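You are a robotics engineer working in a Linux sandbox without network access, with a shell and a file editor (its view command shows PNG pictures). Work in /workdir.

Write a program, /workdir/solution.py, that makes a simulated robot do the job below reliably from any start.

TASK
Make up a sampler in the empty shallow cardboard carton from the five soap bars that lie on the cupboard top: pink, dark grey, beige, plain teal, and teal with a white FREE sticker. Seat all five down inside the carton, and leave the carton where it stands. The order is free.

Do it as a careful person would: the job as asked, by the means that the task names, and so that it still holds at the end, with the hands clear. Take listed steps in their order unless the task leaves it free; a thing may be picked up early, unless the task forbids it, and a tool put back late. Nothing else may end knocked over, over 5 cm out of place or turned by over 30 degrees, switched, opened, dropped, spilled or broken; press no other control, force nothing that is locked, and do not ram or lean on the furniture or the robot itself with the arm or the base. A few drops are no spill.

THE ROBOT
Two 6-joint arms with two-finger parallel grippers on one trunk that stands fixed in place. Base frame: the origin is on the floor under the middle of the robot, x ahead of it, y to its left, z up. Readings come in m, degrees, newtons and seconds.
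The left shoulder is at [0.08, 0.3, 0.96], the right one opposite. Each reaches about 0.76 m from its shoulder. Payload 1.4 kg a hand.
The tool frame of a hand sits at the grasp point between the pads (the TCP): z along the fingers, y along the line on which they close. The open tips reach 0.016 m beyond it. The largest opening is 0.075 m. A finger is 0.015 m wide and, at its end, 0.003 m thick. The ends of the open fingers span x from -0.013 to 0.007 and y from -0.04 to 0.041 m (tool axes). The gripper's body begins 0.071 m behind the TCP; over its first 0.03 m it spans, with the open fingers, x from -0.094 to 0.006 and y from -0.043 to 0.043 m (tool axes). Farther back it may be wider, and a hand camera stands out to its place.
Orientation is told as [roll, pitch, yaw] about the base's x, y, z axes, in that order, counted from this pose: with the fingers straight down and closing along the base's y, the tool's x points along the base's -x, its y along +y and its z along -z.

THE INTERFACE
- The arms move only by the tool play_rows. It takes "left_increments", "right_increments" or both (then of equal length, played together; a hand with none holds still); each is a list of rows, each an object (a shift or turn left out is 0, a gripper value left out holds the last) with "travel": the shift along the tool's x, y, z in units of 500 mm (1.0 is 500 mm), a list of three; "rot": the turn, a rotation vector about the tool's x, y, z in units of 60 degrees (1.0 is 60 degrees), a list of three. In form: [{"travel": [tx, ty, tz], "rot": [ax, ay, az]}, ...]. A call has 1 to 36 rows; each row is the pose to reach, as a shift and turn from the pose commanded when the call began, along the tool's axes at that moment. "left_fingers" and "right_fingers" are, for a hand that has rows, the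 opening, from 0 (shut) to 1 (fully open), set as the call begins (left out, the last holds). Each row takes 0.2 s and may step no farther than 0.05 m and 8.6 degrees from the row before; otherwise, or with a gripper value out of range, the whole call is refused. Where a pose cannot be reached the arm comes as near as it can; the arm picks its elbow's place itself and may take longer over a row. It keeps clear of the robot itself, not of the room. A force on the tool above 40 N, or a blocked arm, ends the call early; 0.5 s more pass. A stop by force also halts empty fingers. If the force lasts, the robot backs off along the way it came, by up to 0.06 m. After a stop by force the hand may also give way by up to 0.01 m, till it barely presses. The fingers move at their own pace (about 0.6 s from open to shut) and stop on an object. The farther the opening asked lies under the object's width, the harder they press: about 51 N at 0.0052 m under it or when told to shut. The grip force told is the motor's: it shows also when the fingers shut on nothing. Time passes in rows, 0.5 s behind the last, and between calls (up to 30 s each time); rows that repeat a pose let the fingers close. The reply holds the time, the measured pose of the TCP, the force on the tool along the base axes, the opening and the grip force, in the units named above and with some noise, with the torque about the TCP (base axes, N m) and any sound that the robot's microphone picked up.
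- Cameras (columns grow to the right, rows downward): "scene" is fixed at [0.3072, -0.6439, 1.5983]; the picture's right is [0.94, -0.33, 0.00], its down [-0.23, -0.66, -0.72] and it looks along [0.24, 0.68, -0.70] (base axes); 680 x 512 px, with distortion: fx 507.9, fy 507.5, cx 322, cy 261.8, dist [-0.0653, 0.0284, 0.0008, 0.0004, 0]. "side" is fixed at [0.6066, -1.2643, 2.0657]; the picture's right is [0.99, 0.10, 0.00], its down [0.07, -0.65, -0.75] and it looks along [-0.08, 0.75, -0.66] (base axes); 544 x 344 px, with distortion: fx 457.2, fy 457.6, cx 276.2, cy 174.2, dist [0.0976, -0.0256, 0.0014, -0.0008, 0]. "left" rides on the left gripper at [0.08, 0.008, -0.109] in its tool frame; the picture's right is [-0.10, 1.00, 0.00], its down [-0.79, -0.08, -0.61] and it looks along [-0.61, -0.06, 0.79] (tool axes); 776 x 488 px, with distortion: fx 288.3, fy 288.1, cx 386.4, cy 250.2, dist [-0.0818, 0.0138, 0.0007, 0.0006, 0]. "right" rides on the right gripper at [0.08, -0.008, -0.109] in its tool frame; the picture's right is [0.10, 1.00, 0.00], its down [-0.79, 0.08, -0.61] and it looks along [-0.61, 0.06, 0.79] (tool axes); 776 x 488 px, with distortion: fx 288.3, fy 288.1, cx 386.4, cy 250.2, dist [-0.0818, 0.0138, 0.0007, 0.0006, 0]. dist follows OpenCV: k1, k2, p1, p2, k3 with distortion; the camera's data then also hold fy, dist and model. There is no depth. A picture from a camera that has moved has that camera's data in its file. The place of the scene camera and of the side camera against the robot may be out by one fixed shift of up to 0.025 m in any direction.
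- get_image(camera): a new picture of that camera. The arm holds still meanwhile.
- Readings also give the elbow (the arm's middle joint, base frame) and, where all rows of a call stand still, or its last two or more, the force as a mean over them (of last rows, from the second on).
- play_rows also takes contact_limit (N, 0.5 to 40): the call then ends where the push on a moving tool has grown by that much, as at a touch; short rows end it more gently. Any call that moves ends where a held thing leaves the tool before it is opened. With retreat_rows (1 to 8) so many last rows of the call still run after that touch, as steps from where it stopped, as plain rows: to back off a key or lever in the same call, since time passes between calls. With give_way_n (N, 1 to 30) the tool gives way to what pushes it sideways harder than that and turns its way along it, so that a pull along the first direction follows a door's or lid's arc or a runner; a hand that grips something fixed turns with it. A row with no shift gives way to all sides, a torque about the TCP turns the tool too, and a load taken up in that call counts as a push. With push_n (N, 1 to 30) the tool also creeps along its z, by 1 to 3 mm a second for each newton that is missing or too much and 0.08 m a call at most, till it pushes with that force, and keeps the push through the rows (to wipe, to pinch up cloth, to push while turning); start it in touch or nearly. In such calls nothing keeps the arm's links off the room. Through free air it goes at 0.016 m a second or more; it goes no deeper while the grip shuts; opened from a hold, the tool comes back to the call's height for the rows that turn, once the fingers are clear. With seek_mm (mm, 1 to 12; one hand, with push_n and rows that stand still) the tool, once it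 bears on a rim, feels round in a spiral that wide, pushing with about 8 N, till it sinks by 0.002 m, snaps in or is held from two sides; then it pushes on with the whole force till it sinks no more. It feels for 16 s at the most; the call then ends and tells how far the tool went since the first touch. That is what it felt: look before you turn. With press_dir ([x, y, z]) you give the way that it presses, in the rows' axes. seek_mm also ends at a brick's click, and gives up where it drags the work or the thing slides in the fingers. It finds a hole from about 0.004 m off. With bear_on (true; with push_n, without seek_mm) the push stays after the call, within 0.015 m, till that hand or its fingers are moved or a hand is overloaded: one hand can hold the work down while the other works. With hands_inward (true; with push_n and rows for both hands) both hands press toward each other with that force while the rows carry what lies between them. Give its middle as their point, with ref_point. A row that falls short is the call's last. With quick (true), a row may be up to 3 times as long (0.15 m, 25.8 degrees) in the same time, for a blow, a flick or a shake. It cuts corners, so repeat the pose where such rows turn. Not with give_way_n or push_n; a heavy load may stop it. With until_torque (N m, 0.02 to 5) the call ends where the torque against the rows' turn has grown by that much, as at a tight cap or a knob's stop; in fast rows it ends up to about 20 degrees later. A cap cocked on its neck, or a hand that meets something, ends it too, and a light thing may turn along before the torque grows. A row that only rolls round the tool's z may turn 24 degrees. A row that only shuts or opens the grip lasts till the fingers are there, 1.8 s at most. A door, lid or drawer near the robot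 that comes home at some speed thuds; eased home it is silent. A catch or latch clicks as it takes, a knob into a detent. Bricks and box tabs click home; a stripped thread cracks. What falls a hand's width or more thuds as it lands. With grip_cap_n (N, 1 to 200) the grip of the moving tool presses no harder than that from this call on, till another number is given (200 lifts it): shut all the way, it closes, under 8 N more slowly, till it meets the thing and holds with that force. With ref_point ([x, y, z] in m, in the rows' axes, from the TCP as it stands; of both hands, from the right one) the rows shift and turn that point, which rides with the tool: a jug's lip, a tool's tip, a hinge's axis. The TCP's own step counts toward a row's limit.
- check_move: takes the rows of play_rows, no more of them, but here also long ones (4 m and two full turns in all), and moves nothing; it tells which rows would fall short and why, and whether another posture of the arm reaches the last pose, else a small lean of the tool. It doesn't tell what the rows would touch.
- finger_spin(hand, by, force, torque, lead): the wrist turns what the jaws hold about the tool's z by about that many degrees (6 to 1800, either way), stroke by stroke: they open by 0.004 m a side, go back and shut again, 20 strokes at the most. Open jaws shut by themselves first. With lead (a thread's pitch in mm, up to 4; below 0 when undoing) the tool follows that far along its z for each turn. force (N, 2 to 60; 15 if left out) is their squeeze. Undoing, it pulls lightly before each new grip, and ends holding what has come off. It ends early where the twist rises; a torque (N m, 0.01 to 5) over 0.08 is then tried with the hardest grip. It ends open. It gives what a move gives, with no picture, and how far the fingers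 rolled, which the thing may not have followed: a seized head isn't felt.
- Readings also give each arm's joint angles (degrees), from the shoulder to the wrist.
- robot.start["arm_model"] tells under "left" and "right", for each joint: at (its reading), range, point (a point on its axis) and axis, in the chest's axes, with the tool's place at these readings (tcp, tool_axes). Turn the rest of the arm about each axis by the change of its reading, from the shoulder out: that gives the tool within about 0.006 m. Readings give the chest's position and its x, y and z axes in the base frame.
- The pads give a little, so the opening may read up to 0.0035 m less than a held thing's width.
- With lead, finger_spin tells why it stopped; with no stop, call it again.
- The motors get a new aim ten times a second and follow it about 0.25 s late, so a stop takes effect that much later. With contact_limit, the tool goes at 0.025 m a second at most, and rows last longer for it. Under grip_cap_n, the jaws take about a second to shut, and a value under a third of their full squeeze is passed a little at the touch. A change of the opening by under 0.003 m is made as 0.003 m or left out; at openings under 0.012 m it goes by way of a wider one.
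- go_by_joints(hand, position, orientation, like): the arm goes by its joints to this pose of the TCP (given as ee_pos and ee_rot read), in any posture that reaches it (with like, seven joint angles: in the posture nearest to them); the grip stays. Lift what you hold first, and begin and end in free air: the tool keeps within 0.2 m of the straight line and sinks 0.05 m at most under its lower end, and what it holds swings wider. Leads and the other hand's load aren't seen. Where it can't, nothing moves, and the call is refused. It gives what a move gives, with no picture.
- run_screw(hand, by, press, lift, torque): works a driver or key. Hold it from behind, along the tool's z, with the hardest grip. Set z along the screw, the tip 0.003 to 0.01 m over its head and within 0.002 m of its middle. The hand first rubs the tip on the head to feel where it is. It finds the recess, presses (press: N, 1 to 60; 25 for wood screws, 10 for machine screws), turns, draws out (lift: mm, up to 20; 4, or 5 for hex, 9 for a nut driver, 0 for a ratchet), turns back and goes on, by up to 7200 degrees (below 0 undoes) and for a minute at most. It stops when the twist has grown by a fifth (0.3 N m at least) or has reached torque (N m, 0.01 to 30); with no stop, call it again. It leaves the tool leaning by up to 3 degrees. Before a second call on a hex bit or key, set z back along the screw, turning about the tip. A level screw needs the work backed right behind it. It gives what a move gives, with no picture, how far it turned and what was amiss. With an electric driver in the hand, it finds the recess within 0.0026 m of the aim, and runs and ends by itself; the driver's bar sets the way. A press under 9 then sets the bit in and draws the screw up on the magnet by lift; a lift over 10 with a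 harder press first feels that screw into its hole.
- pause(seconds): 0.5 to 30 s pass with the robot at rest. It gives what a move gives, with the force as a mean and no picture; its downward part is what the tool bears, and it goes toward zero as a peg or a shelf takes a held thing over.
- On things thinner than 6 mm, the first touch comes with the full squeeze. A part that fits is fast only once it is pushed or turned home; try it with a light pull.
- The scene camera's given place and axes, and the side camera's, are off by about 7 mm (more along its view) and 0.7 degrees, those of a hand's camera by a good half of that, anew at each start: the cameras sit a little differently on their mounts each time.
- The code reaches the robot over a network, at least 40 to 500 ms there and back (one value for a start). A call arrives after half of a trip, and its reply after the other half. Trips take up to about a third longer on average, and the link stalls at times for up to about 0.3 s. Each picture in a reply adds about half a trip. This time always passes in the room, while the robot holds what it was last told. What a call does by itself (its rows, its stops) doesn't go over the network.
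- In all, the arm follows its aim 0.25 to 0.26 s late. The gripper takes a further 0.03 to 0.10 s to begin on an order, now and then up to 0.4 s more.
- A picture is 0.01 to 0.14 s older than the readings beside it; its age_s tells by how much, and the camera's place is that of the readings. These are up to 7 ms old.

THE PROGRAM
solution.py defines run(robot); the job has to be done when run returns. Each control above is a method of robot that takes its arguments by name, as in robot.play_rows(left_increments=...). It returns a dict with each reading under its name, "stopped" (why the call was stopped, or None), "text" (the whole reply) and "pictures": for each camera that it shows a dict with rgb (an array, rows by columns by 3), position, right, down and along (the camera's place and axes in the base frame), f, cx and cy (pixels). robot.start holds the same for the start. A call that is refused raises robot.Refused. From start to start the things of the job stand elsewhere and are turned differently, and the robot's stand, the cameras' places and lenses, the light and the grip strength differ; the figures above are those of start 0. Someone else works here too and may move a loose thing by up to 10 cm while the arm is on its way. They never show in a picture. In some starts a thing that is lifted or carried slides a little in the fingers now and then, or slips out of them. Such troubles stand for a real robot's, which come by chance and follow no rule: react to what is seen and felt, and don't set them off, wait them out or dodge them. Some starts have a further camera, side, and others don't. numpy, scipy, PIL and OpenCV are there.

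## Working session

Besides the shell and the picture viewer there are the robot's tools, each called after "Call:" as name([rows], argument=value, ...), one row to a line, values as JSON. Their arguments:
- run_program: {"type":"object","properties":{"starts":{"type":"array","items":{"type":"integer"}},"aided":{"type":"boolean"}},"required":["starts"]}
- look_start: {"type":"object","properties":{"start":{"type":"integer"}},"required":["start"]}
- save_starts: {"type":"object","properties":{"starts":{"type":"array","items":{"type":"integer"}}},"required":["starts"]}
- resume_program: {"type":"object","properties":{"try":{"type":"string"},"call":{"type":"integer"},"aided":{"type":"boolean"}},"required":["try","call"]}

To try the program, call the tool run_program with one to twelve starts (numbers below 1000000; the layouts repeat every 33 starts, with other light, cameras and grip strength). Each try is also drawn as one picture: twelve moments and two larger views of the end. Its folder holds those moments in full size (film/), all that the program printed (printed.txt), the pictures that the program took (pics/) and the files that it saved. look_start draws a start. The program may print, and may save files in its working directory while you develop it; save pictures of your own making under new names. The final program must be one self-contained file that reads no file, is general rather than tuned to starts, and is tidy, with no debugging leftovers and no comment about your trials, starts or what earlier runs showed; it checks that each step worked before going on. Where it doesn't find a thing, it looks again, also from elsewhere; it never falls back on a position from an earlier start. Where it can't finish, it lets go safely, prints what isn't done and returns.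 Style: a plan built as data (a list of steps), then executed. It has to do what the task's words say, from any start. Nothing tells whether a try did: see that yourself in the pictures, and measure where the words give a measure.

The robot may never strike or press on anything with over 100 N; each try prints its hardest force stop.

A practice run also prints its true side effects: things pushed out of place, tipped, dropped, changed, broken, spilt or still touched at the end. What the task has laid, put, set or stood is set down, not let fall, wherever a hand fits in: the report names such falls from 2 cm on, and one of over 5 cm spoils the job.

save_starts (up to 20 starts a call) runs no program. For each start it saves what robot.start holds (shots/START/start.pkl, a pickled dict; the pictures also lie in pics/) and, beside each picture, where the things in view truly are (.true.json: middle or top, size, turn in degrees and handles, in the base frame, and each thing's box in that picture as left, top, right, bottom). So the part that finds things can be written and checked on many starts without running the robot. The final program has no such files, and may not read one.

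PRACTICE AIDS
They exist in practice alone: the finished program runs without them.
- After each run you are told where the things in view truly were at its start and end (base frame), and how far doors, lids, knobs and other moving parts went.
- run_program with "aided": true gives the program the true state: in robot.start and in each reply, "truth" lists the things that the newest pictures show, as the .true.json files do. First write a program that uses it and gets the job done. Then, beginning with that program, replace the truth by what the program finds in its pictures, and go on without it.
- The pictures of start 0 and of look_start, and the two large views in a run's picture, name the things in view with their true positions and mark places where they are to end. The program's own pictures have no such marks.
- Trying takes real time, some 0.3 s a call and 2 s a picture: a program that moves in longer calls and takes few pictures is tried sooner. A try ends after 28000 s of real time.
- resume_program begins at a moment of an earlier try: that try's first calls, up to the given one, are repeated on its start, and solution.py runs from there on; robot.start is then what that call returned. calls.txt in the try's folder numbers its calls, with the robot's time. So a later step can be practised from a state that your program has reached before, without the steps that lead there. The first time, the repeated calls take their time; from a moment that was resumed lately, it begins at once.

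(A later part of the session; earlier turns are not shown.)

```bash
cd /workdir && grep -n '\.seen\b' solution.py dev/logx.py; sed -n 620,1120p solution.py
```

```text
solution.py:640:        self.stay, self.seen, self.unseen = stay, seen, inv(seen)
FALLS = [rigid(heading * UP) @ rigid((tilt, 0, 0)) @ rigid(shift=offset * UP)
         for tilt, sides, layers in zip(np.radians([0, 25, 50, 85]), (1, 8, 10, 12), (2, 3, 5, 5))
         for heading in np.arange(sides) * 2 * np.pi / sides
         for offset in (np.arange(layers) - layers / 2 + 0.5) * 0.035]
FALL_GRID = lattice(*[np.arange(-50, 51) * CELL] * 2).reshape(101, 101, 2)


class Stay:
    """A thing for as long as it lies in one place."""

    def __init__(self, name, pose, sighted=False):
        self.name, self.pose, self.first, self.sighted = name, pose, pose, sighted


class Sighting:
    """A fit as a whitened measurement of a pose in the camera's frame."""

    def __init__(self, stay, seen, fit):
        values, vectors = np.linalg.eigh(fit.hessian)
        values = np.sqrt(np.maximum(values, 1e-6))
        self.stay, self.seen, self.unseen = stay, seen, inv(seen)
        self.root, self.rest = (vectors * values).T, vectors.T @ fit.gradient / values

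    def misfit(self, pose):
        return self.root @ unscrew(self.unseen @ pose) + self.rest

    def surprise(self, view):
        """By how many standard deviations this differs from what was known before."""
        pose = inv(view.pose) @ self.stay.pose
        slack = self.root @ np.c_[adjoint(inv(pose)) * 1.5 * WOBBLE, np.diag(np.repeat([0.015, 0.001], 3))]
        misfit = self.misfit(pose)
        return np.sqrt(misfit @ np.linalg.solve(np.eye(6) + slack @ slack.T, misfit))


class World:
    """What is known of the things and of the arms' errors, fitted to all views together."""

    def __init__(self, arms):
        self.arms, self.views, self.stays, self.grippers = arms, [], {}, {}
        self.ground, self.clutter = np.zeros((0, 1, 2), np.float32), {}
        self.faces = dict.fromkeys(NAMES, FRONT)    # which face of each bar is up
        self.astray = {}                            # bars that may have tumbled, and about where

    def poses(self):
        return {name: stay.pose for name, stay in self.stays.items()}

    def flattened(self):
        """The poses of all things, with those that lie nearly flat laid exactly so."""
        rests = {name: self.resting(stay)[0] for name, stay in self.stays.items()}
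        return self.clutter | {name: rests[name] if pose[2, 2] > 0.995 and gap(pose, rests[name]) < 0.006 else pose
                               for name, pose in self.poses().items()}

    def note_ground(self):
        """Widen the part of the top that is known to bear things."""
        feet = [put(pose, corners(half_of(name)))[:, None, :2]
                for name, pose in self.poses().items() if name == "carton" or abs(pose[2, 3] - TOP - BAR[2]) < 0.004]
        self.ground = cv2.convexHull(np.float32(np.concatenate([self.ground, *feet])))

    def solids(self, but=()):
        return [box for name, stay in self.stays.items() if name not in but for box in solids_of(name, stay.pose)]

    def resting(self, stay):
        """The nearest pose in which the thing would lie flat on something, and how surely it does."""
        x, y, z = stay.pose[:3, 3]
        levels, spread = [TOP + half_of(stay.name)[2]], 1.0
        if stay.name != "carton" and "carton" in self.stays and in_carton(self.stays["carton"].pose, stay.pose):
            levels, spread = FLOOR + BAR[2] * np.array([1, 3, 5]), 4.0
        if stay.name in self.astray and not lies_flat(stay.first):
            spread = 200.0
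        level = min(levels, key=lambda height: abs(height - z))
        return flat(x, y, level, yaw_of(stay.pose)), np.array([0.006, 0.006, 1, 1, 1, 0.0004]) * spread

    def solve(self, tolerances=(4, 4, 4)):
        """Robust least squares over the arms' errors, each view's wobble and each thing's pose."""
        stays = list({id(s.stay): s.stay for view in self.views for s in view.sightings}.values())
        sizes = [(arm, 18) for arm in self.arms] + [(item, 6) for item in self.views + stays]
        ends = np.cumsum([size for _, size in sizes])
        place = {item: np.arange(end - size, end) for (item, size), end in zip(sizes, ends)}
        for tolerance in tolerances:
            hessian, gradient = np.eye(ends[-1]), np.zeros(ends[-1])

            def add(index, change, misfit, scale=np.inf):
                weighted = change.T / (1 + misfit @ misfit / scale**2)
                hessian[np.ix_(index, index)] += weighted @ change
                gradient[index] += weighted @ misfit

            for arm in self.arms:
                pivot = rigid(shift=arm.foot)
                errors = np.r_[unscrew(inv(pivot) @ arm.base @ pivot), arm.zeros, unscrew(arm.seat)]
                add(place[arm], np.diag(1 / arm.SPREAD), errors / arm.SPREAD)
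                if arm in self.grippers:
                    own, mount = self.grippers[arm], arm.mount @ arm.seat
                    add(place[arm][12:], -own.root @ adjoint(mount), own.misfit(inv(mount)))
            for view in self.views:
                arm = view.arm
                add(place[view], np.diag(1 / WOBBLE), unscrew(view.wobble) / WOBBLE)
                frames = [adjoint(arm.base @ frame) for frame in arm.frames(view.joints + arm.zeros)[:6]]
                moves = np.column_stack([frames[0], *[f[:, :3] @ axis for f, axis in zip(frames, arm.AXES)],
                                         adjoint(view.pose), adjoint(view.pose)])
                for sighting in view.sightings:
                    pose = sighting.stay.pose
                    add(np.r_[place[arm], place[view], place[sighting.stay]],
                        sighting.root @ np.c_[-adjoint(inv(pose)) @ moves, np.eye(6)],
                        sighting.misfit(inv(view.pose) @ pose), tolerance)
            for stay in stays:
                rest, spread = self.resting(stay)
                add(place[stay], np.diag(1 / spread), unscrew(inv(rest) @ stay.pose) / spread, tolerance)
                add(place[stay], np.diag(1 / DOUBT), unscrew(inv(stay.first) @ stay.pose) / DOUBT)
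            step = -np.linalg.solve(hessian, gradient)
            for arm in self.arms:
                base, zeros, seat = step[place[arm]].reshape(3, 6)
                pivot = rigid(shift=arm.foot)
                arm.base = arm.base @ pivot @ screw(base) @ inv(pivot)
                arm.zeros, arm.seat = arm.zeros + zeros, arm.seat @ screw(seat)
            for view in self.views:
                view.wobble = view.wobble @ screw(step[place[view]])
                view.locate()
            for stay in stays:
                stay.pose = stay.pose @ screw(step[place[stay]])

    def read(self, reader, search, hiding=()):
        """Fits of the things in one view: where they are expected, and with search wherever else."""
        def hides(fit, pose):
            return fit.name != "carton" and (overlap(pose, fit.pose) or sight_gap(reader.view, pose, fit.pose) < 0.012)

        fits = []
        for name, stay in self.stays.items():
            fit = reader.fit_carton if name == "carton" else functools.partial(reader.fit_bar, self.faces[name])
            solids = [*self.solids([name]), *hiding]
            tries = (fit(stay.pose @ jolt, solids) for jolt in JOLTS[:1 if stay.sighted else None])
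            fits += itertools.islice(filter(None, tries), 1)
        for _, seed in reader.label_seeds(FRONT, rigid(shift=(TOP + 0.022) * UP)) if search else ():
            if not any(fit.quality > SURE and hides(fit, seed) for fit in fits):
                fits += filter(None, [reader.fit_bar(FRONT, seed, self.solids(but=NAMES))])
        return [fit for fit in fits if fit.name == "carton"
                or not any(other.quality > fit.quality and hides(other, fit.pose) for other in fits)]

    def packed(self):
        """The bars in the carton, in its frame."""
        carton = self.poses().get("carton")
        return {name: inv(carton) @ pose for name, pose in self.poses().items()
                if name != "carton" and carton is not None and in_carton(carton, pose)}

    def begin(self, name, fit):
        """A new stay of a thing, where a fit shows it."""
        self.stays[name], self.faces[name] = Stay(name, fit.pose, sighted=True), fit.face
        return self.stays[name]

    def observe(self, reader, search=False, hiding=()):
        """Take in one more view and tell what it shows; a thing that has moved begins a new stay."""
        view, carton, packed = reader.view, self.stays["carton"], self.packed()
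        expected, strays = {}, {}
        for fit in self.read(reader, search, hiding):
            there = [name for name, stay in self.stays.items()
                     if alike(name, stay.pose, fit, 0.014 if stay.sighted or fit.name not in name else 0.07)]
            if there:
                expected[there[0]] = fit
            elif fit.name == "carton" or fit.quality > SURE and fit.name in NAMES:
                if fit.name not in packed or in_carton(carton.pose, fit.pose):
                    strays[fit.name] = fit
        fits = {**strays, **expected}
        for name, fit in fits.items():
            sighting = Sighting(self.stays.get(name), inv(view.pose) @ fit.pose, fit)
            known = sighting.stay and sighting.stay.sighted
            if not known or sighting.surprise(view) > (5 if fit.quality > 0.85 else 8):
                sighting.stay = self.begin(name, fit)
            view.sightings.append(sighting)
        self.views.append(view)
        self.solve()
        if self.stays["carton"] is not carton:
            self.stays.update({name: Stay(name, self.stays["carton"].pose @ pose)
                               for name, pose in packed.items() if name not in fits})
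        return set(fits)

    def seen_from(self, view):
        """The things as the view's arm has to take them just there, its unexplained error included."""
        error = view.arm.camera(view.joints) @ inv(view.pose)
        return {name: error @ pose for name, pose in self.flattened().items()}

    def regroup(self, seen, before):
        """Make things of pairs (view, fit): one of those that agree, named by most of them."""
        def agree(view, fit, best):
            ranged_amiss = fit.name == best.name and sight_gap(view, fit.pose, best.pose) < 0.028
            return alike(best.name, best.pose, fit, 0.1 if ranged_amiss else 0.035)

        groups, self.stays = [], {}
        for view, fit in sorted(seen, key=lambda pair: -pair[1].quality):
            group = next((group for group in groups if agree(view, fit, group[0][1])), None)
            groups.append([(view, fit)]) if group is None else group.append((view, fit))
        for group in sorted(groups, key=lambda g: -sum(fit.quality**12 for _, fit in g)):
            best = group[0][1]
            votes = {name: sum((fit.name == name) + 0.1 * (fit.name.split()[-1] in name) for _, fit in group)
                     + 3 * (name in before and alike(name, before[name], best, 0.014))
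                     for name in (*NAMES, "carton") if name not in self.stays}
            name = max(votes, key=votes.get, default=None)
            clash = any(overlap(best.pose, pose) and abs(best.pose[2, 3] - pose[2, 3]) < 0.014
                        for other, pose in self.poses().items() if "carton" not in (name, other))
            if votes.get(name) and not clash and (len(group) > 1 or best.quality > SURE and votes[name] >= 1):
                self.begin(name, best)
                for view, fit in group:
                    view.sightings.append(Sighting(self.stays[name], inv(view.pose) @ fit.pose, fit))

    def lose(self, name, hand):
        """Note that a bar may have tumbled: from where it lay, or else from the hand at this pose."""
        self.astray[name] = np.r_[self.poses().get(name, hand)[:2, 3], TOP + 0.037]

    def hunt(self, views, name):
        """Seek a fallen bar, whichever face it shows and however it leans; gives the fit that most views bear out."""
        def possible(pose, view):
            taken = [s.stay.pose for s in view.sightings if s.stay.name != "carton"]
            return (TOP + 0.003 < pose[2, 3] < RIM + 0.03 and all(sight_gap(view, pose, bar) > 0.02 for bar in taken)
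                    and all(gap(pose, other) > 0.017 for known, other in self.poses().items() if known != "carton"))

        def support(fit):
            others = filter(None, (reader.fit_bar(fit.face, fit.pose, solids) for reader in readers))
            return sum(other.quality**8 for other in others if not differ(other.pose, fit.pose, 0.012, 12))

        point, solids, fits = self.astray[name], self.solids(), []
        readers = map(Reader, sorted(views, key=lambda view: np.linalg.norm(view.pose[:3, 3] - point)))
        readers = [reader for reader in readers if reader.visible(point[None, None], []).all()][:12]
        for reader, face in itertools.product(readers, (FRONT, BACK)):
            seeds = [seed for plane in FALLS for seed in reader.label_seeds(face, shifted(plane, point), FALL_GRID)]
            seeds = [pose for _, pose in sorted(seeds, key=lambda seed: -seed[0]) if possible(pose, reader.view)]
            fits += [fit for fit in (reader.fit_bar(face, seed, solids) for seed in seeds[:8])
                     if fit and fit.name in name and possible(fit.pose, reader.view)]
        ranked = [(support(fit), fit) for fit in sorted(fits, key=lambda fit: -fit.quality)[:30]]
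        total, best = max(ranked, key=lambda pair: pair[0], default=(0, None))
        return best if total > 0.6 else None

    def survey(self, views):
        """Take in views of a still scene afresh, going over them again as the arms become better known."""
        before, packed = self.poses(), self.packed()
        self.views += [view for view in views if view not in self.views]
        for arm in self.arms:
            fit = arm not in self.grippers and fit_gripper([view for view in views if view.arm is arm])
            if fit:
                self.grippers[arm] = Sighting(None, fit.pose, fit)
                arm.seat = inv(fit.pose @ arm.mount)
        for turn in range(3):
            for view in views:
                view.sightings = []
                view.locate()
            self.regroup([(view, fit) for view in views for fit in self.read(Reader(view), turn < 2)], before)
            self.solve((1000, 300, 100, 30, 10, 4, 4))
            if turn < 2 and "carton" not in self.stays:
                pose = find_carton(np.mean([Reader(view).carton_votes() for view in views], axis=0))
                if pose is not None:
                    self.stays["carton"] = Stay("carton", aligned(pose, before.get("carton", pose)))
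            for name in self.astray:
                fit = turn == 1 and name not in self.stays and self.hunt(views, name)
                if fit:
                    before[name] = self.begin(name, fit).pose
        self.astray = {name: point for name, point in self.astray.items()
                       if name not in self.stays or not lies_flat(self.stays[name].first)}
        if "carton" in self.stays:
            for name, pose in packed.items():
                self.stays.setdefault(name, Stay(name, self.stays["carton"].pose @ pose))
            self.note_ground()
            self.clutter = {Clutter(views, self.poses(), self.ground): rigid(shift=(TOP + CARTON[2]) * UP)}


def alike(name, pose, fit, within):
    """Whether a fit may be of the thing that lies at this pose."""
    distance, angle = apart(pose, fit.pose)
    return (name == "carton") == (fit.name == "carton") and distance < within and angle < 0.5


def sight_gap(view, pose, other):
    """How far the nearer of two poses lies off the line of sight to the other."""
    rays = np.array([pose[:3, 3], other[:3, 3]]) - view.pose[:3, 3]
    return np.linalg.norm(np.cross(*rays)) / np.linalg.norm(rays, axis=1).max()


def overlap(pose, other):
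    """Whether of two bars lying so one would hide the other's label."""
    return np.linalg.norm(pose[:2, 3] - other[:2, 3]) < 0.04


def in_carton(carton, pose):
    return (abs((inv(carton) @ pose)[..., :2, 3]) < CARTON[:2]).all(-1)


# ----------------------------------------------------------------------- reach and clearance

RELEASE = 0.067                               # opening at which a bar is let go
TIP_HEIGHT = 0.002                            # of the fingertips over a gripped bar's underside
# Boxes (least corner, greatest corner) round the hand's plate, motor, camera stalk and camera.
HAND_BOXES = (((-0.096, -0.046, -0.102), (0.008, 0.046, -0.071)),
              ((-0.080, -0.036, -0.210), (-0.008, 0.036, -0.102)),
              ((-0.008, -0.018, -0.148), (0.090, 0.018, -0.123)),
              ((0.073, -0.024, -0.136), (0.105, 0.024, -0.104)))


def box_edges(low, high):
    ends = lattice(*zip(low, high))
    return [(a, b) for a, b in itertools.combinations(ends, 2) if (a != b).sum() == 1]


@functools.lru_cache(maxsize=None)
def hand_points(width):
    """Points on the edges of the hand (tool frame)."""
    fingers = finger_points(width)
    edges = [pair for finger in fingers for a, b in zip(finger, finger[1:]) for pair in zip(a, b)]
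    edges += [(piece[1], piece[3]) for finger in fingers for piece in finger[2:]]
    body = [edge for box in HAND_BOXES for edge in box_edges(*box)]
    return np.vstack([fingers.reshape(-1, 3), along_edges(edges, 0.007)[0], along_edges(body, 0.012)[0],
                      *[lattice(*zip(*box)) for box in HAND_BOXES]])


BAR_POINTS = np.vstack([corners(BAR), along_edges([e for e in box_edges(-BAR, BAR) if e[0][2] == e[1][2]], 0.012)[0]])


def clearance(points, things, rise=3):
    """How far sets of points (..., n, 3) stay from things; height over them counts rise times."""
    least = np.full(points.shape[:-2], 0.05)
    for name, pose in things.items():
        half, local = half_of(name), put(inv(pose), points)
        beside = np.maximum(abs(local[..., 0]) - half[0], abs(local[..., 1]) - half[1])
        if name == "carton":
            beside = abs(beside + WALL / 2) - WALL / 2
        elif isinstance(name, Clutter):         # taken to be as tall as the carton
            half, beside = CARTON, name.distance(local)
        least = np.minimum(least, np.maximum(beside, rise * (local[..., 2] - half[2])).min(-1))
    return least


def lowest(poses, points):
    return (poses[..., 2, :3] @ points.T).min(-1) + poses[..., 2, 3]


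def standing(poses, points, height):
    """The poses moved up or down until the lowest of the points is at that height."""
    poses = poses.copy()
    poses[..., 2, 3] += height - lowest(poses, points)
    return poses


def squeeze(room, least, ample):
    """Cost of having little room: none from ample on, 1 at least, impossible below."""
    return np.where(room < least, np.inf, (np.maximum(ample - room, 0) / (ample - least)) ** 2)


def grip_pose(lean, offset, height=TIP_HEIGHT):
    """The tool in the frame of a bar that it holds across its width, short of its middle."""
    pose = hand_pose((-offset, 0, 0), 0, np.radians(lean))
    return standing(pose, finger_points(2 * BAR[1]).reshape(-1, 3), height - BAR[2])


def strained(grip):
    """Whether a grip holds a bar by its very end, which is only for want of reach."""
    return abs(grip[0, 3]) > 0.045


GRIPS = [grip_pose(lean, offset) for lean in (0, 14, 26, 37, 46) for offset in (0, 0.018, 0.035)]
GRIPS += [grip_pose(46, 0.05), grip_pose(51, 0.05, 0.008)]
ENDS = rigid([(0, 0, 0), (0, 0, np.pi)])


# Least joint slack (radians), least and ample room (m), how much height counts as room, and by how much
# a finger may graze what lies beside a bar. A plan keeps something in hand for its execution.
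Margins = namedtuple("Margins", "slack least ample rise graze", defaults=(0.01, 3, 0))
ROOMY, TIGHT, DOING = Margins(0.02, 0.003), Margins(0.005, 0.0015), Margins(-0.01, 0.0005)
WEDGING, WEDGED = TIGHT._replace(graze=0.002), DOING._replace(graze=0.0025)
# A tool pose, the pose over it from which it is reached, and what that costs.
Option = namedtuple("Option", "cost tool over")


def hover(arm, tools, lifts, slack):
    """The poses lifted so, and drawn back towards the shoulder as far as the reach demands."""
    inward = arm.foot - tools[..., :3, 3]
    inward *= (1, 1, 0) / np.linalg.norm(inward[..., :2], axis=-1, keepdims=True)
    overs, short = tools.copy(), np.ones(len(tools), bool)
    for back in (0, 0.008, 0.016, 0.028, 0.045):
        overs[short, :3, 3] = (tools[:, :3, 3] + back * inward + lifts)[short]
        short[short] = arm.slack(overs[short]) < slack
    return overs, ~short


def rate(arm, tools, points, things, margins, ceiling=RIM, upward=UP):
    """The options of bringing the points, which ride with the tool, from over the ceiling down to each pose."""
    slack, least, ample, rise, _ = margins
    cost, overs = 0.6 * squeeze(arm.slack(tools), slack, 0.2), tools.copy()
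    room, live = np.full(len(tools), -1.0), np.flatnonzero(np.isfinite(cost))
    if len(live):
        heights = tools[live, 2, :3] @ points.T + tools[live, 2, 3:]
        points = points[heights.min(0) < max(ceiling + 0.003 + ample / rise, heights.min(1).max() + 0.001)]
        room[live] = clearance(put(tools[live], points), things, rise)
        live = live[room[live] >= least]
    if len(live):
        lifts = np.outer(np.maximum(ceiling + 0.014 - lowest(tools[live], points), 0.01), upward / upward[2])
        overs[live], reached = hover(arm, tools[live], lifts, slack)
        room[live[~reached]] = -1
        way = (overs - tools)[:, :3, 3]
        aslant = live[way[live, :2].any(1)]
        for share in (0.2, 0.4, 0.6, 0.8):
            passing = put(tools[aslant], points) + share * way[aslant, None]
            room[aslant] = np.minimum(room[aslant], clearance(passing, things))
    return Option(cost + 2 * squeeze(room, least, ample), tools, overs)


def cheapest(options, extra=0):
    cost = options.cost + extra
    return Option(*(column[cost.argmin()] for column in options._replace(cost=cost)))


def top_of(name, pose):
    return put(pose, corners(half_of(name)))[:, 2].max()


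def above(things, height):
    """The things that stand up over this height."""
    return {name: pose for name, pose in things.items() if top_of(name, pose) > height + 0.008}


# Ways to set the open fingers round a bar (turn, roll, shift sideways, shift up, cost): squarely, as their
# closing may turn it a little; or with one finger close along it, to get that into a narrow gap.
SQUARELY = np.array([(turn, 0, 0, 0, 3 * abs(turn)) for turn in np.radians([0, -7, 7])])
NARROWLY = np.array([(0, roll, side * (OPEN / 2 - BAR[1] - BAR[2] * abs(roll) - play), up, 0.005 / play + 3 * abs(roll))
                     for roll in np.radians([0, -5, 5, -9, 9])
                     for side, play, up in lattice((-1, 1), (0.002, 0.0035), (0, 0.006))])
# What the fingertips sweep as they close (tool frame): not even the carton's thin wall may stand there.
SWEPT = lattice([0], np.outer((-1, 1), np.arange(0.026, 0.036, 0.002)).ravel(), [0.015])


def pick_option(arm, grip, bar, things, margins):
    """The best way to take a bar with this grip."""
    if bar[2, 2] < 0.55:
        return Option(np.inf, None, None)
    ways = [SQUARELY] + [2 * SQUARELY] * int(strained(grip)) + [NARROWLY] * bool(margins.graze)
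    turn, roll, aside, up, awkward = np.vstack(2 * ways).T
    ends, pivot = np.repeat(ENDS, len(turn) // 2, axis=0), rigid(shift=(grip[0, 3], 0, 0))
    bars = bar @ ends @ pivot @ rigid(np.outer(turn, UP)) @ inv(pivot)
    askew = rigid(np.outer(roll, (1, 0, 0)), np.outer(aside, (0, 1, 0))) @ grip
    hand, ground = np.vstack([hand_points(OPEN - 2 * margins.graze), SWEPT]), max(lowest(bar, BAR_POINTS), TOP)
    things = above(things, ground)
    shallower = np.maximum(ground + TIP_HEIGHT - lowest(bars @ askew, hand), up) / bar[2, 2]
    tools = bars @ rigid(shift=np.outer(shallower, UP)) @ askew
    options = rate(arm, tools, hand, things, margins, max(top_of("bar", bar), RIM), bar[:3, 2])
    room = clearance(put(bars, BAR_POINTS), things)
    jostling = squeeze(room if lies_flat(bar) else room - room[0], -0.004, 0)
    insecure = squeeze(-shallower, -0.009, -0.002) + 10 * abs(grip[0, 3])
    return cheapest(options, awkward + jostling + insecure)


# Ways to hold a bar askew while setting it down: pitch (far end up) and roll, in degrees.
SLANTS = [(pitch, roll) for pitch in (0, 7, -7) for roll in (0, 7, -7, 14, -14, 20, -20)
          if abs(pitch) + abs(roll) <= 21]
FINE_SLANTS = lattice(np.arange(-9, 11, 3), np.arange(-21, 22, 3.5))


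def place_options(arm, grip, slots, things, margins, slants=SLANTS):
    """For each slot of one level, the best way to set down a bar that is held with this grip."""
    hand = hand_points(RELEASE)
    points, body = np.vstack([hand, put(inv(grip), BAR_POINTS)]), hand[hand[:, 2] < -0.05]
    things = above(things, slots[0, 2, 3] - BAR[2])
    best = Option(np.full(len(slots), np.inf), slots.copy(), slots.copy())
    for end, (pitch, roll) in itertools.product(ENDS, np.radians(slants)):
        tool = standing(rigid((roll, 0, 0)) @ rigid((0, -pitch, 0)) @ grip, points, 0.0012 - BAR[2])
        fall = (tool @ inv(grip))[2, 3]
        if min(0.018 - fall, lowest(tool, body) + BAR[2] - 0.003) > 1.2 * margins.least:
            options = rate(arm, slots @ (end @ tool), points, things, margins)
            options.cost[:] += 70 * (fall - 0.0012)
            better = options.cost < best.cost
            for kept, new in zip(best, options):
                kept[better] = new[better]
    return best


# A stroke of the shut fingers: the spot (from the bar's middle), its travel, and whether they
# drag the bar by its top instead of pushing its side.
Stroke = namedtuple("Stroke", "spot travel drag")
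# Attitudes of the shut hand for a stroke: heading against the arm's own, lean, roll (degrees).
ATTITUDES = np.radians(lattice(range(-60, 61, 8), (0, 15, 25, 30, *range(35, 60, 3)), range(-102, 103, 12)))


def attitudes_at(arm, point, roll_limit=np.pi):
    """Poses of the hand at a point that are not far out of reach."""
    heading, lean, roll = ATTITUDES[abs(ATTITUDES[:, 2]) < roll_limit].T
    poses = hand_pose(point, heading + bearing(arm, point), lean) @ rigid(np.outer(roll, UP))
    return poses[arm.slack(poses) > -0.3]


def touching(arm, bar, spot):
    """Poses of the shut hand at a spot on a bar's side, how clumsy each is, and the way off the spot."""
    points, ground = hand_points(0.0), bar[2, 3] - BAR[2]
    tips, body = points[points[:, 2] > -0.05], points[points[:, 2] <= -0.05]
    spot = spot @ bar[:3, :3]
    axis = np.argmax(abs(spot) / BAR)
    outward, sideways = bar[:3, axis] * np.sign(spot[axis]), bar[:3, 1 - axis]
    contact = bar[:3, 3] + BAR[axis] * outward + spot[1 - axis] * sideways
    attitudes = attitudes_at(arm, contact)
    tools = np.concatenate([standing(attitudes, tips, ground + height) for height in (0.0065, 0.009, 0.012)])
    placed = put(tools, tips) - contact
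    depth = np.where(placed[..., 2] < BAR[2] + 0.001, -placed @ outward, -np.inf)
    leading = depth > depth.max(1, keepdims=True) - 0.003
    beside = (placed @ sideways * leading).sum(1) / leading.sum(1)
    tools[:, :3, 3] += np.outer(depth.max(1), outward) - np.outer(beside, sideways)
    clumsy = (60 * (lowest(tools, tips) - ground) + squeeze(lowest(tools, body) - ground, 0.006, 0.015)
              + 2 * np.maximum(tools[:, :3, 2] @ outward, 0) + abs(tools[:, :3, 2] @ sideways)
              + squeeze(clearance(put(tools, body), {"bar": bar}), 0.003, 0.01))
    return tools[np.isfinite(clumsy)], clumsy[np.isfinite(clumsy)], outward
```

```bash
cd /workdir && sed -n 1120,1560p solution.py
```

```text
    return tools[np.isfinite(clumsy)], clumsy[np.isfinite(clumsy)], outward


def pressing(arm, bar, spot):
    """The same for a spot on a bar's top, where the pads hold only if the hand is hardly rolled."""
    points, contact = hand_points(0.0), bar[:3, 3] + spot
    tools = attitudes_at(arm, contact, 0.5)
    placed = put(tools, points[points[:, 2] > 0.01])
    tools[:, :3, 3] += contact - placed[np.arange(len(tools)), placed[..., 2].argmin(1)]
    clumsy = (squeeze(lowest(tools, points[points[:, 2] <= -0.05]) - TOP, 0.018, 0.035)
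              + 2 * abs(tools[:, 2, 1]) + np.linalg.norm(tools[:, :2, 2], axis=1))
    return tools[np.isfinite(clumsy)], clumsy[np.isfinite(clumsy)], UP / 2


def stroke_options(arm, bar, stroke, things, margins):
    """The best way to make a stroke, as the options of its beginning and its end; the hand may turn between them."""
    def rated(tools):
        wider = Margins(margins.slack, 2 * margins.least + 0.002, 0.022, 1)
        return rate(arm, tools, hand_points(0.0), things, wider, max(top_of("bar", bar), RIM))

    tools, clumsy, outward = (pressing if stroke.drag else touching)(arm, bar, stroke.spot)
    if not len(tools):
        return [Option(np.inf, None, None)] * 2
    begins = rated(shifted(tools, 0.006 * outward))
    ends = rated(shifted(tools, stroke.travel)) if np.isfinite(begins.cost).any() else begins
    some = np.argsort(begins.cost + clumsy)[:150]
    turns = np.arccos(np.clip((np.einsum("aij,bij->ab", tools[some, :3, :3], tools[:, :3, :3]) - 1) / 2, -1, 1))
    costs = (begins.cost + clumsy)[some, None] / 2 + (ends.cost + clumsy) / 2 + turns + 3 * turns**2
    best, first, last = np.inf, 0, 0
    for row, end in zip(*np.unravel_index(np.argsort(costs, axis=None)[:60], costs.shape)):
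        if costs[row, end] < best:
            between = rated(blend(begins.tool[some[row]], ends.tool[end], np.arange(1, 6) / 6))
            best, first, last = min((best, first, last), (costs[row, end] + between.cost.max(), some[row], end))
    return Option(best, begins.tool[first], begins.over[first]), Option(best, ends.tool[last], ends.over[last])


def bearing(arm, point):
    return np.arctan2(point[..., 1] - arm.foot[1], point[..., 0] - arm.foot[0])


def vantages(arm, point):
    """Tool poses from which the hand's camera has the point in open view, from three sides."""
    for heading in bearing(arm, point) + np.radians([0, 30, -30]):
        for distance, slant in lattice((0.26, 0.31, 0.36, 0.42), np.radians(np.arange(22, 63, 8))):
            ray = np.array([np.sin(slant) * np.cos(heading), np.sin(slant) * np.sin(heading), -np.cos(slant)])
            pose = hand_pose((0, 0, 0), heading, slant - np.radians(17))
            pose = shifted(pose, point - distance * ray - (pose @ arm.mount)[:3, 3])
            if arm.slack(pose) > 0.05 and lowest(pose, hand_points(OPEN)) > RIM + 0.025:
                yield pose
                break


# ---------------------------------------------------------------------------------- planning

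# action is "carry" (how: the grip) or "shove" (how: the stroke); goal is in the carton's frame.
Step = namedtuple("Step", "action name arm how goal")
RELAY, DRAW = 2.5, 6.0                        # costs of setting a bar down on the way, and of shoving it
STRAIN = 2.0                                  # cost of holding it by its very end
EASE = 1.5, 2.0                               # cost up to which setting down is easy, by layer
GRAB = 0.2                                    # friction of a pushing finger on a bar
INSIDE = CARTON[:2] - WALL


def level_of(carton, pose):
    """The layer (0 or 1) in which a bar lies flat inside the carton, else None."""
    local = put(inv(carton) @ pose, corners(BAR))
    if (abs(local[:, :2]) < CARTON[:2] + 0.003).all() and local[:, 2].max() < CARTON[2] - 0.005:
        return int(local[:, 2].mean() + CARTON[2] > WALL + 2 * BAR[2]) if lies_flat(pose) else None


def slot_grid(level, yaws, spacing):
    """Poses in which a bar could lie in one layer, in the carton's frame."""
    slots = []
    for yaw in np.radians(yaws):
        play = INSIDE - 0.004 - abs(flat(0, 0, 0, yaw)[:2, :2]) @ BAR[:2]
        if play.min() >= 0:
            axes = [np.linspace(-p, p, 1 + 2 * round(p / spacing)) for p in play]
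            slots.append(rigid((0, 0, yaw), lattice(*axes, [WALL + BAR[2] * (1 + 2 * level) - CARTON[2]])))
    return np.concatenate(slots)


SLOTS = slot_grid(0, (0, 75, 90, 105), 0.006), slot_grid(1, range(0, 180, 15), 0.009)


def finger_room(slots, others):
    """For each pair of bars, the gap that is left between them for a finger."""
    def one_way(a, b):
        points = put(inv(a)[:, None] @ b, corners(BAR)[::2])[..., :2]
        gaps = np.maximum(points.min(2), -points.max(2)) - BAR[:2]
        return np.maximum(gaps[..., 0] + 0.006, gaps[..., 1])
    return np.minimum(one_way(slots, others), one_way(others, slots).T)


def footing(slots, bars):
    """How far each slot's middle lies within what these bars would hold up."""
    spots = lattice(np.linspace(-0.054, 0.054, 19), np.linspace(-0.027, 0.027, 10), [0])
    borne = np.zeros((len(slots), len(spots)), bool)
    for bar in bars:
        borne |= (abs(put(inv(bar) @ slots, spots)[..., :2]) < BAR[:2] - 0.002).all(2)
    angles = np.linspace(0, 2 * np.pi, 16, endpoint=False)
    outwards = spots[:, :2] @ np.array([np.cos(angles), np.sin(angles)])
    return np.where(borne[..., None], outwards, -1).max(1).min(1)


def pushes_on(bar, spots, slants, lengths):
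    """Strokes against the ends of a bar and against spots along its sides."""
    sides = [((x, y * BAR[1], 0), -y * np.pi / 2) for x in spots for y in (-1, 1)]
    sides += [((x * BAR[0], y / 2, 0), (1 + x) * np.pi / 2) for x in (-1, 1) for y in spots]
    return [Stroke(bar[:3, :3] @ spot, length * flat(0, 0, 0, yaw_of(bar) + inward + slant)[:3, 0], False)
            for spot, inward in sides for slant in np.radians(slants) for length in lengths]


def drags_on(bar, spots, lengths):
    """Strokes to all sides from what is uppermost over spots along a bar."""
    height = (BAR / np.maximum(abs(bar[2, :3]), 1e-6)).min()
    return [Stroke(spot * bar[:3, 0] + height * UP, length * flat(0, 0, 0, heading)[:3, 0], True)
            for spot in spots for heading in np.radians(range(0, 360, 30)) for length in lengths]


def side_of(bar, spot):
    """The way into a bar at a spot on its outline, as a complex number in its plane, and half that side's length."""
    x, y = np.moveaxis(spot @ bar[:3, :2] / BAR[:2], -1, 0)
    return np.where(abs(x) > abs(y), -np.sign(x), -1j * np.sign(y)), np.where(abs(x) > abs(y), BAR[1], BAR[0])


def slides(bar, strokes, radius, lag=0.0):
    """The poses that a bar passes through, by stroke, guess and time.

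    Friction holds the bar at about that radius, and a leaning finger may lose about lag of its travel on its edge.
    """
    spot, travel, _ = (np.array(column)[:, None] for column in zip(*strokes))
    inward, half = side_of(bar, spot)
    spot, step = (vector @ bar[:3, :2] @ (1, 1j) for vector in (spot, travel / 6))
    spot, step = spot + 0.002j * inward * (-1, 0, 1), step * (1 - lag / abs(6 * step) * (0, 1, 1.5))
    middle, turn, poses = 0, 1, []
    for count in range(6):
        lever, way = (spot + count * step - middle) / (turn * inward), step / (turn * inward)
        force = way - 1j * lever * (lever.conj() * way).imag / (radius**2 + abs(lever)**2)
        force = 1 + 1j * np.clip(force.imag / np.maximum(force.real, 1e-9), -GRAB, GRAB)
        spin = (lever.conj() * force).imag / radius**2
        size = np.maximum(way.real, 0) * (abs(lever.imag) < half) / (1 - lever.imag * spin)
        middle, turn = middle + size * force * turn * inward, turn * np.exp(1j * size * spin)
        poses.append(bar @ rigid(np.angle(turn)[..., None] * UP, np.dstack([middle.real, middle.imag, 0 * size])))
    return np.stack(poses, 2)


def squareness(bar, stroke, end):
    """Cosine of the angle at which a stroke meets the side of the bar, at its beginning or at its end."""
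    ways = [stroke.travel @ pose[:3, :2] @ (1, 1j) / side_of(bar, stroke.spot)[0] for pose in (bar, end)]
    return np.cos(np.angle(ways)).min()


def remoteness(poses, spots, resting):
    """A guess of what it costs to shove a bar from these poses to a spot where it can be taken."""
    turns = abs((yaw_of(poses)[..., None] - yaw_of(spots) + np.pi / 2) % np.pi - np.pi / 2)
    ways = np.linalg.norm(poses[..., None, :2, 3] - spots[:, :2, 3], axis=-1) + 0.04 * turns
    return (3 + resting.min((0, 1)) / 2 + 30 * ways).min(-1)


# A series of strokes: its cost so far and hereafter, and its first step; then its last stroke, with the bar
# before and after, and the arm for that stroke once one has been found.
Series = namedtuple("Series", "spent left first bar stroke end arm", defaults=(None,))


class Planner:
    """Builds the list of steps that fills the carton: three bars on its floor and two on them."""

    def __init__(self, world, failures, slipped):
        self.arms, self.ground, self.failures = world.arms, world.ground, failures
        self.things, self.slipped, self.margins = world.flattened(), dict(slipped), ROOMY
        self.carton = self.things["carton"]
        self.away = self.carton[:3, 0] * np.sign(self.carton[:2, 0] @ self.carton[:2, 3])

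    def plan(self):
        """The steps as far as they can be foreseen, which is up to the first shove."""
        plan = []
        while len(plan) < 12 and all(step.action == "carry" for step in plan):
            steps = self.clear_up() or self.next_steps()
            if not steps:
                break
            for step in steps:
                self.things[step.name] = self.carton @ step.goal
                self.slipped.pop(step.name, None)
            plan += steps
        return plan

    def bars(self, level):
        return [name for name in NAMES if name in self.things and level_of(self.carton, self.things[name]) == level]

    def loose(self):
        """The bars that lie flat on the top."""
        return [name for name in self.bars(None)
                if lies_flat(self.things[name]) and not in_carton(self.carton, self.things[name])]

    def without(self, *names):
        return {name: pose for name, pose in self.things.items() if name not in names}

    def clear_up(self):
        """Lay a bar that has fallen into the carton, or leans anywhere, back on the top; or else dislodge it."""
        fallen = {name for name, tries in self.slipped.items() if tries < 5 and name in self.things}
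        strays = fallen.union(self.bars(None)).difference(self.loose(), self.bars(0) if self.bars(1) else ())
        for name in sorted(strays, key=lambda name: -self.things[name][2, 3]):
            ways = [functools.partial(self.lay_aside, name, margins) for margins in (ROOMY, TIGHT, WEDGING)]
            ways.insert(3 - self.slipped.get(name, 0) % 2, functools.partial(self.dislodge, name))
            steps = next(filter(None, (way() for way in ways)), None)
            if steps:
                return steps
        return None

    def lay_aside(self, name, margins):
        self.margins = margins
        spots, resting = self.spots(self.without(name))
        costs = self.picking(name)[..., None] + resting
        best = costs.min((0, 1)).argmin()
        return [self.carry(name, costs[..., best], spots[best])] if np.isfinite(costs.min()) else None

    def next_steps(self):
        """Fill the layer at ease if that can be; else by feeding bars in and pushing them on; else anyhow."""
        level, loose = int(len(self.bars(0)) >= 3), self.loose()
        slots, count = SLOTS[level], min(len(loose), 2 if level else 3 - len(self.bars(0)))
        inlet = slots[(abs(slots[:, 0, 0]) < 0.01) & (abs(slots[:, 1, 3]) < 0.008)
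                      & (abs(self.depth(self.carton @ slots) + 0.025) < 0.03)]
        for self.margins in (ROOMY, TIGHT):
            picking, draw = {name: self.picking(name) for name in loose}, functools.cache(self.draw)
            fill = functools.partial(self.fill, picking, draw)
            feed = functools.partial(fill, level, inlet, 1, lure=30)
            if any(np.isfinite(costs.min()) for costs in picking.values()):
                steps = (fill(level, slots, count, EASE[level]) or self.push(level) or feed(EASE[level])
                         or fill(level, slots, count) or feed())
            else:
                steps = next(filter(None, map(draw, loose)), None)
            if steps or not loose:
                return steps
        return fill(level, slots, 1) or fill(1 - level, SLOTS[1 - level], 1)

    def depth(self, poses):
        """How far along the carton the poses lie, counted from its middle and away from the robot."""
        return (poses - self.carton)[..., :3, 3] @ self.away

    def each_grip(self, cost):
        extras = [(np.inf if self.margins is ROOMY else STRAIN) if strained(grip) else 0 for grip in GRIPS]
        return np.array([[cost(arm, grip) + extra for grip, extra in zip(GRIPS, extras)] for arm in self.arms])

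    def failed(self, arm, grip):
        return [step for step in self.failures if step.arm is arm and step.how is grip]

    def picking(self, name, bar=None):
        """What it costs to take a bar where it lies, or from another pose, by arm and grip."""
        def cost(arm, grip):
            setback = sum(step.name == name for step in self.failed(arm, grip))
            return pick_option(arm, grip, bar, self.without(name), self.margins).cost + setback

        bar = self.things[name] if bar is None else bar
        return self.each_grip(cost)

    def placing(self, poses, things, slants=SLANTS):
        """What it costs to set a bar down, by arm, grip and pose."""
        def cost(arm, grip):
            setback = sum(np.linalg.norm((self.carton @ step.goal - poses)[:, :3, 3], axis=1) < 0.015
                          for step in self.failed(arm, grip))
            return place_options(arm, grip, poses, things, self.margins, slants).cost + 0.7 * setback
        return self.each_grip(cost)

    def wobbliness(self, level, slots):
        """Cost of lying insecurely on the layer below."""
        if level and len(slots):
            return squeeze(footing(slots, [self.things[name] for name in self.bars(0)]), 0.012, 0.024)
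        return np.zeros(len(slots))

    def fill(self, picking, draw, level, slots, count, limit=np.inf, lure=0):
        """Choose count slots of a layer (with lure, far ones) and bars for them; gives the steps for the first."""
        loose, slots = list(picking), self.carton @ slots
        if self.bars(level):
            slots = slots[finger_room(slots, np.array([self.things[n] for n in self.bars(level)])).min(1) > 0.006]
        wobbly = self.wobbliness(level, slots)
        slots, wobbly = slots[np.isfinite(wobbly)], wobbly[np.isfinite(wobbly)]
        if not len(slots):
            return None
        fixed, costs = self.without(*loose), []
        placing = self.placing(slots, fixed) + wobbly
        usable = placing.min((0, 1)) < limit
        slots, placing = slots[usable], (placing - lure * self.depth(slots))[..., usable]
        for name in loose:
            picks = picking[name][..., None]
            if np.isinf(picks.min()):           # to be drawn to the arm of its side, and best left till last
                own = np.array([[[arm.side * self.things[name][1, 3] >= 0]] for arm in self.arms])
                picks = np.where(own, DRAW + 10 * slots[:, 0, 3], np.inf)
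            costs.append(np.minimum((picks + placing).min((0, 1)), picks.min((0, 1)) + RELAY + placing.min((0, 1))))
        for pairs in best_sets(np.array(costs), 2.5 * squeeze(finger_room(slots, slots), 0.010, 0.020), count)[:60:4]:
            bars, chosen = zip(*sorted(pairs, key=lambda pair: -slots[pair[1], 0, 3]))
            name, chosen = loose[bars[0]], slots[list(chosen)]
            if all(self.placing(chosen[[k]], {**fixed, **dict(enumerate(chosen[:k]))}).min() < limit + 0.5
                   for k in range(1, count)):
                steps = draw(name) if np.isinf(picking[name].min()) else self.move(name, picking[name], chosen[0])
                if steps:
                    return steps
        return None

    def carry(self, name, costs, pose):
        """The step that carries a bar to a pose with the cheapest arm and grip."""
        arm, grip = np.unravel_index(costs.argmin(), costs.shape)
        return Step("carry", name, self.arms[arm], GRIPS[grip], inv(self.carton) @ pose)

    def move(self, name, picking, slot):
        """Carry a bar to its slot, if need be by way of a spot where it can be taken afresh."""
        others = self.without(name)
        placing = self.placing(slot[None], others)[..., 0]
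        direct = picking + placing
        if direct.min() > picking.min() + RELAY + placing.min():
            spots, resting = self.spots(others)
            first, second = picking[..., None] + resting, placing[..., None] + resting
            total = first.min((0, 1)) + second.min((0, 1))
            if total.min() < direct.min():
                best = (total + np.linalg.norm(spots[:, :3, 3] - self.things[name][:3, 3], axis=1)).argmin()
                return [self.carry(name, first[..., best], spots[best]), self.carry(name, second[..., best], slot)]
        return [self.carry(name, direct, slot)] if np.isfinite(direct.min()) else None

    def spots(self, things):
        """Free places on the top, and what it costs to set a bar down there or take it up, by arm and grip."""
        grid = lattice(np.arange(0.3, 0.72, 0.03), np.arange(-0.4, 0.41, 0.04), np.radians(range(0, 180, 20)))
        spots = rigid(np.outer(grid[:, 2], UP), grid * (1, 1, 0) + (TOP + BAR[2]) * UP)
        unsafe = squeeze(self.footprint_room(spots, things), 0.015, 0.016) + squeeze(self.on_ground(spots), 0.03, 0.031)
        keep = np.argsort(unsafe)[:max(np.isfinite(unsafe).sum(), 1)]
        return spots[keep], self.placing(spots[keep], things, [(0, 0)]) + unsafe[keep]

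    def on_ground(self, poses):
        """How far the poses lie within the part of the top that things have been seen standing on."""
        return np.array([cv2.pointPolygonTest(self.ground, tuple(pose[:2, 3]), True) for pose in poses])

    def footprint_room(self, poses, things):
        return np.where(in_carton(self.carton, poses), -1, clearance(put(poses, BAR_POINTS), things))

    def draw(self, name):
        """The first of a series of strokes, sought best first, that brings a bar to where it can be taken."""
        def enter(series):
            heapq.heappush(queue, (series.spent + 2 * series.left + (not series.arm), next(order), series))

        def branch(bar, spent, first):
            strokes, ends, risks = self.open_strokes(bar, others)
            taking = self.placing(ends.reshape(-1, 4, 4), others, [(0, 0)]).min((0, 1)).reshape(-1, 3)
            lefts = np.minimum(taking, remoteness(ends, spots, resting)).mean(1)
            for stroke, end, risk, left in zip(strokes, ends[:, 1], risks, lefts):
                enter(Series(spent + 1 + risk, left, first, bar, stroke, end))

        others, queue, order, reached = self.without(name), [], itertools.count(), {}
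        spots, resting = self.spots(others)
        branch(self.things[name], 0, None)
        while queue and len(reached) < (40 if self.margins is TIGHT else 8):
            series = heapq.heappop(queue)[2]
            cell = tuple(np.round(np.r_[series.end[:2, 3] / 0.01, yaw_of(series.end) / 0.15]))
            if series.arm and self.picking(name, series.end).min() < np.inf:
                return [series.first]
            if series.arm and cell not in reached:
                reached[cell] = series
                branch(series.end, series.spent, series.first)
            elif cell not in reached:
                making, arm = self.making(name, series.bar, series.stroke, others)
                first = series.first or Step("shove", name, arm, series.stroke, inv(self.carton) @ series.end)
                if making < np.inf:
                    enter(series._replace(spent=series.spent + making / 2, first=first, arm=arm))
        nearest = min(reached.values(), key=lambda series: series.left, default=None)
        if nearest and self.margins is TIGHT and nearest.left < remoteness(self.things[name], spots, resting) - 0.3:
            return [nearest.first]
        return None

    def open_strokes(self, bar, things):
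        """The strokes for which a bar on the top has room, three guesses of where each leaves it, and their risks."""
        strokes = pushes_on(bar, (-0.04, -0.02, 0, 0.02, 0.04), (-30, 0, 30), (0.03, 0.06, 0.09))
        ways = slides(bar, strokes, 0.06, 0.008)
        ends = ways[:, 1, -1]
        room = self.footprint_room(ways, things).min((1, 2)) - min(self.footprint_room(bar, things) - 0.008, 0)
        ground = np.maximum(self.on_ground(ends), self.on_ground(shifted(ends, (-0.04, 0, 0))))    # the top is deeper
        risks = 2 * squeeze(room, 0.001, 0.015) + squeeze(ground, 0.005, 0.03)
        risks += [2 * max(0.9 - squareness(bar, stroke, end), 0) for stroke, end in zip(strokes, ends)]
        some = np.flatnonzero(np.isfinite(risks))
        return [strokes[at] for at in some], ways[some, :, -1], risks[some]

    def dislodge(self, name):
        """Drag a fallen bar that cannot be taken to where it has most room to lie flat."""
        bar, others = self.things[name], self.without(name)
        strokes, inside = drags_on(bar, (-0.025, 0, 0.025), [0.045]), in_carton(self.carton, bar)
        share, height = (0.25, bar[2, 3]) if lies_flat(bar) else (0.7, FLOOR + 3 * BAR[2] if inside else TOP + BAR[2])
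        ends = np.array([flat(*(bar[:3, 3] + share * stroke.travel)[:2], height, yaw_of(bar)) for stroke in strokes])
        room = clearance(put(ends, BAR_POINTS), above(others, height - BAR[2]))
        if inside:
            room = np.minimum(room, (INSIDE - abs(put(inv(self.carton) @ ends, corners(BAR))[..., :2])).min((1, 2)))
        costs = 300 * (room.max() - room) + squeeze(self.on_ground(ends), -0.02, 0.02)
        return self.shove(name, strokes, ends, np.where(room < room.max() - 0.01, np.inf, costs), others)

    def span(self, poses):
        """Where bars begin and end along the carton, and how much room they leave to its sides."""
        points = put(poses, corners(BAR)) - self.carton[:3, 3]
        depths = points @ self.away
        return depths.min(-1), depths.max(-1), INSIDE[1] - abs(points @ self.carton[:3, 1]).max(-1)

    def row(self, level):
        """The bars of a layer, nearest first."""
        return sorted(self.bars(level), key=lambda name: self.span(self.things[name])[0])

    def push(self, level):
        """Push the bars of a layer on along the carton, so that the next has room within reach."""
        row = self.row(level)
        if not row or self.bars(level + 1):
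            return None
        (rear, *rears), (_, *fronts), (beside, *_) = self.span(np.array([self.things[name] for name in row]))
        bar, lengths = self.things[row[0]], (0.012, 0.02, 0.03, 0.04)
        strokes = pushes_on(bar, np.arange(-0.036, 0.037, 0.003), (-15, 0, 15), lengths)
        ways = slides(bar, strokes, 0.02)
        behind, ahead, aside = self.span(ways[:, :, -1])
        room = INSIDE[0] - ahead.max(1) - (sum(fronts) - sum(rears))
        gain = behind.mean(1) - rear
        costs = (squeeze(gain, 0.006, 0.008) - 80 * gain + squeeze(room, 0.002, 0.008)
                 + squeeze(aside.min(1) - min(beside - 0.004, 0), 0.002, 0.012))
        costs[np.isfinite(costs)] += self.wobbliness(level, ways[np.isfinite(costs), 1, -1])
        by_length = costs.reshape(-1, len(lengths))
        by_length[by_length > by_length.min(0)] = np.inf
        return self.shove(row[0], strokes, ways[:, 1, -1], costs, self.without(*row))

    def making(self, name, bar, stroke, things):
        """What it costs to make a stroke, and the arm for it."""
        def cost(arm):
            failed = [step.how for step in self.failures if step[:3] == ("shove", name, arm)]
            setback = sum((old.drag == stroke.drag) + 2 * np.allclose(old.spot, stroke.spot, atol=0.008)
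                          for old in failed)
            return stroke_options(arm, bar, stroke, things, self.margins)[0].cost + setback
        return min(((cost(arm), arm) for arm in self.arms), key=lambda pair: pair[0])

    def shove(self, name, strokes, ends, costs, things):
        """The step for the stroke whose outcome and making cost least together."""
        best, steps = np.inf, None
        for at in np.argsort(costs):
            if costs[at] + 1 < best:
                making, arm = self.making(name, self.things[name], strokes[at], things)
                if costs[at] + making < best:
                    best = costs[at] + making
                    steps = [Step("shove", name, arm, strokes[at], inv(self.carton) @ ends[at])]
        return steps


def best_sets(costs, crowding, count):
    """Cheap ways to pair up to three bars with as many slots, best first; costs is by bar and slot."""
```

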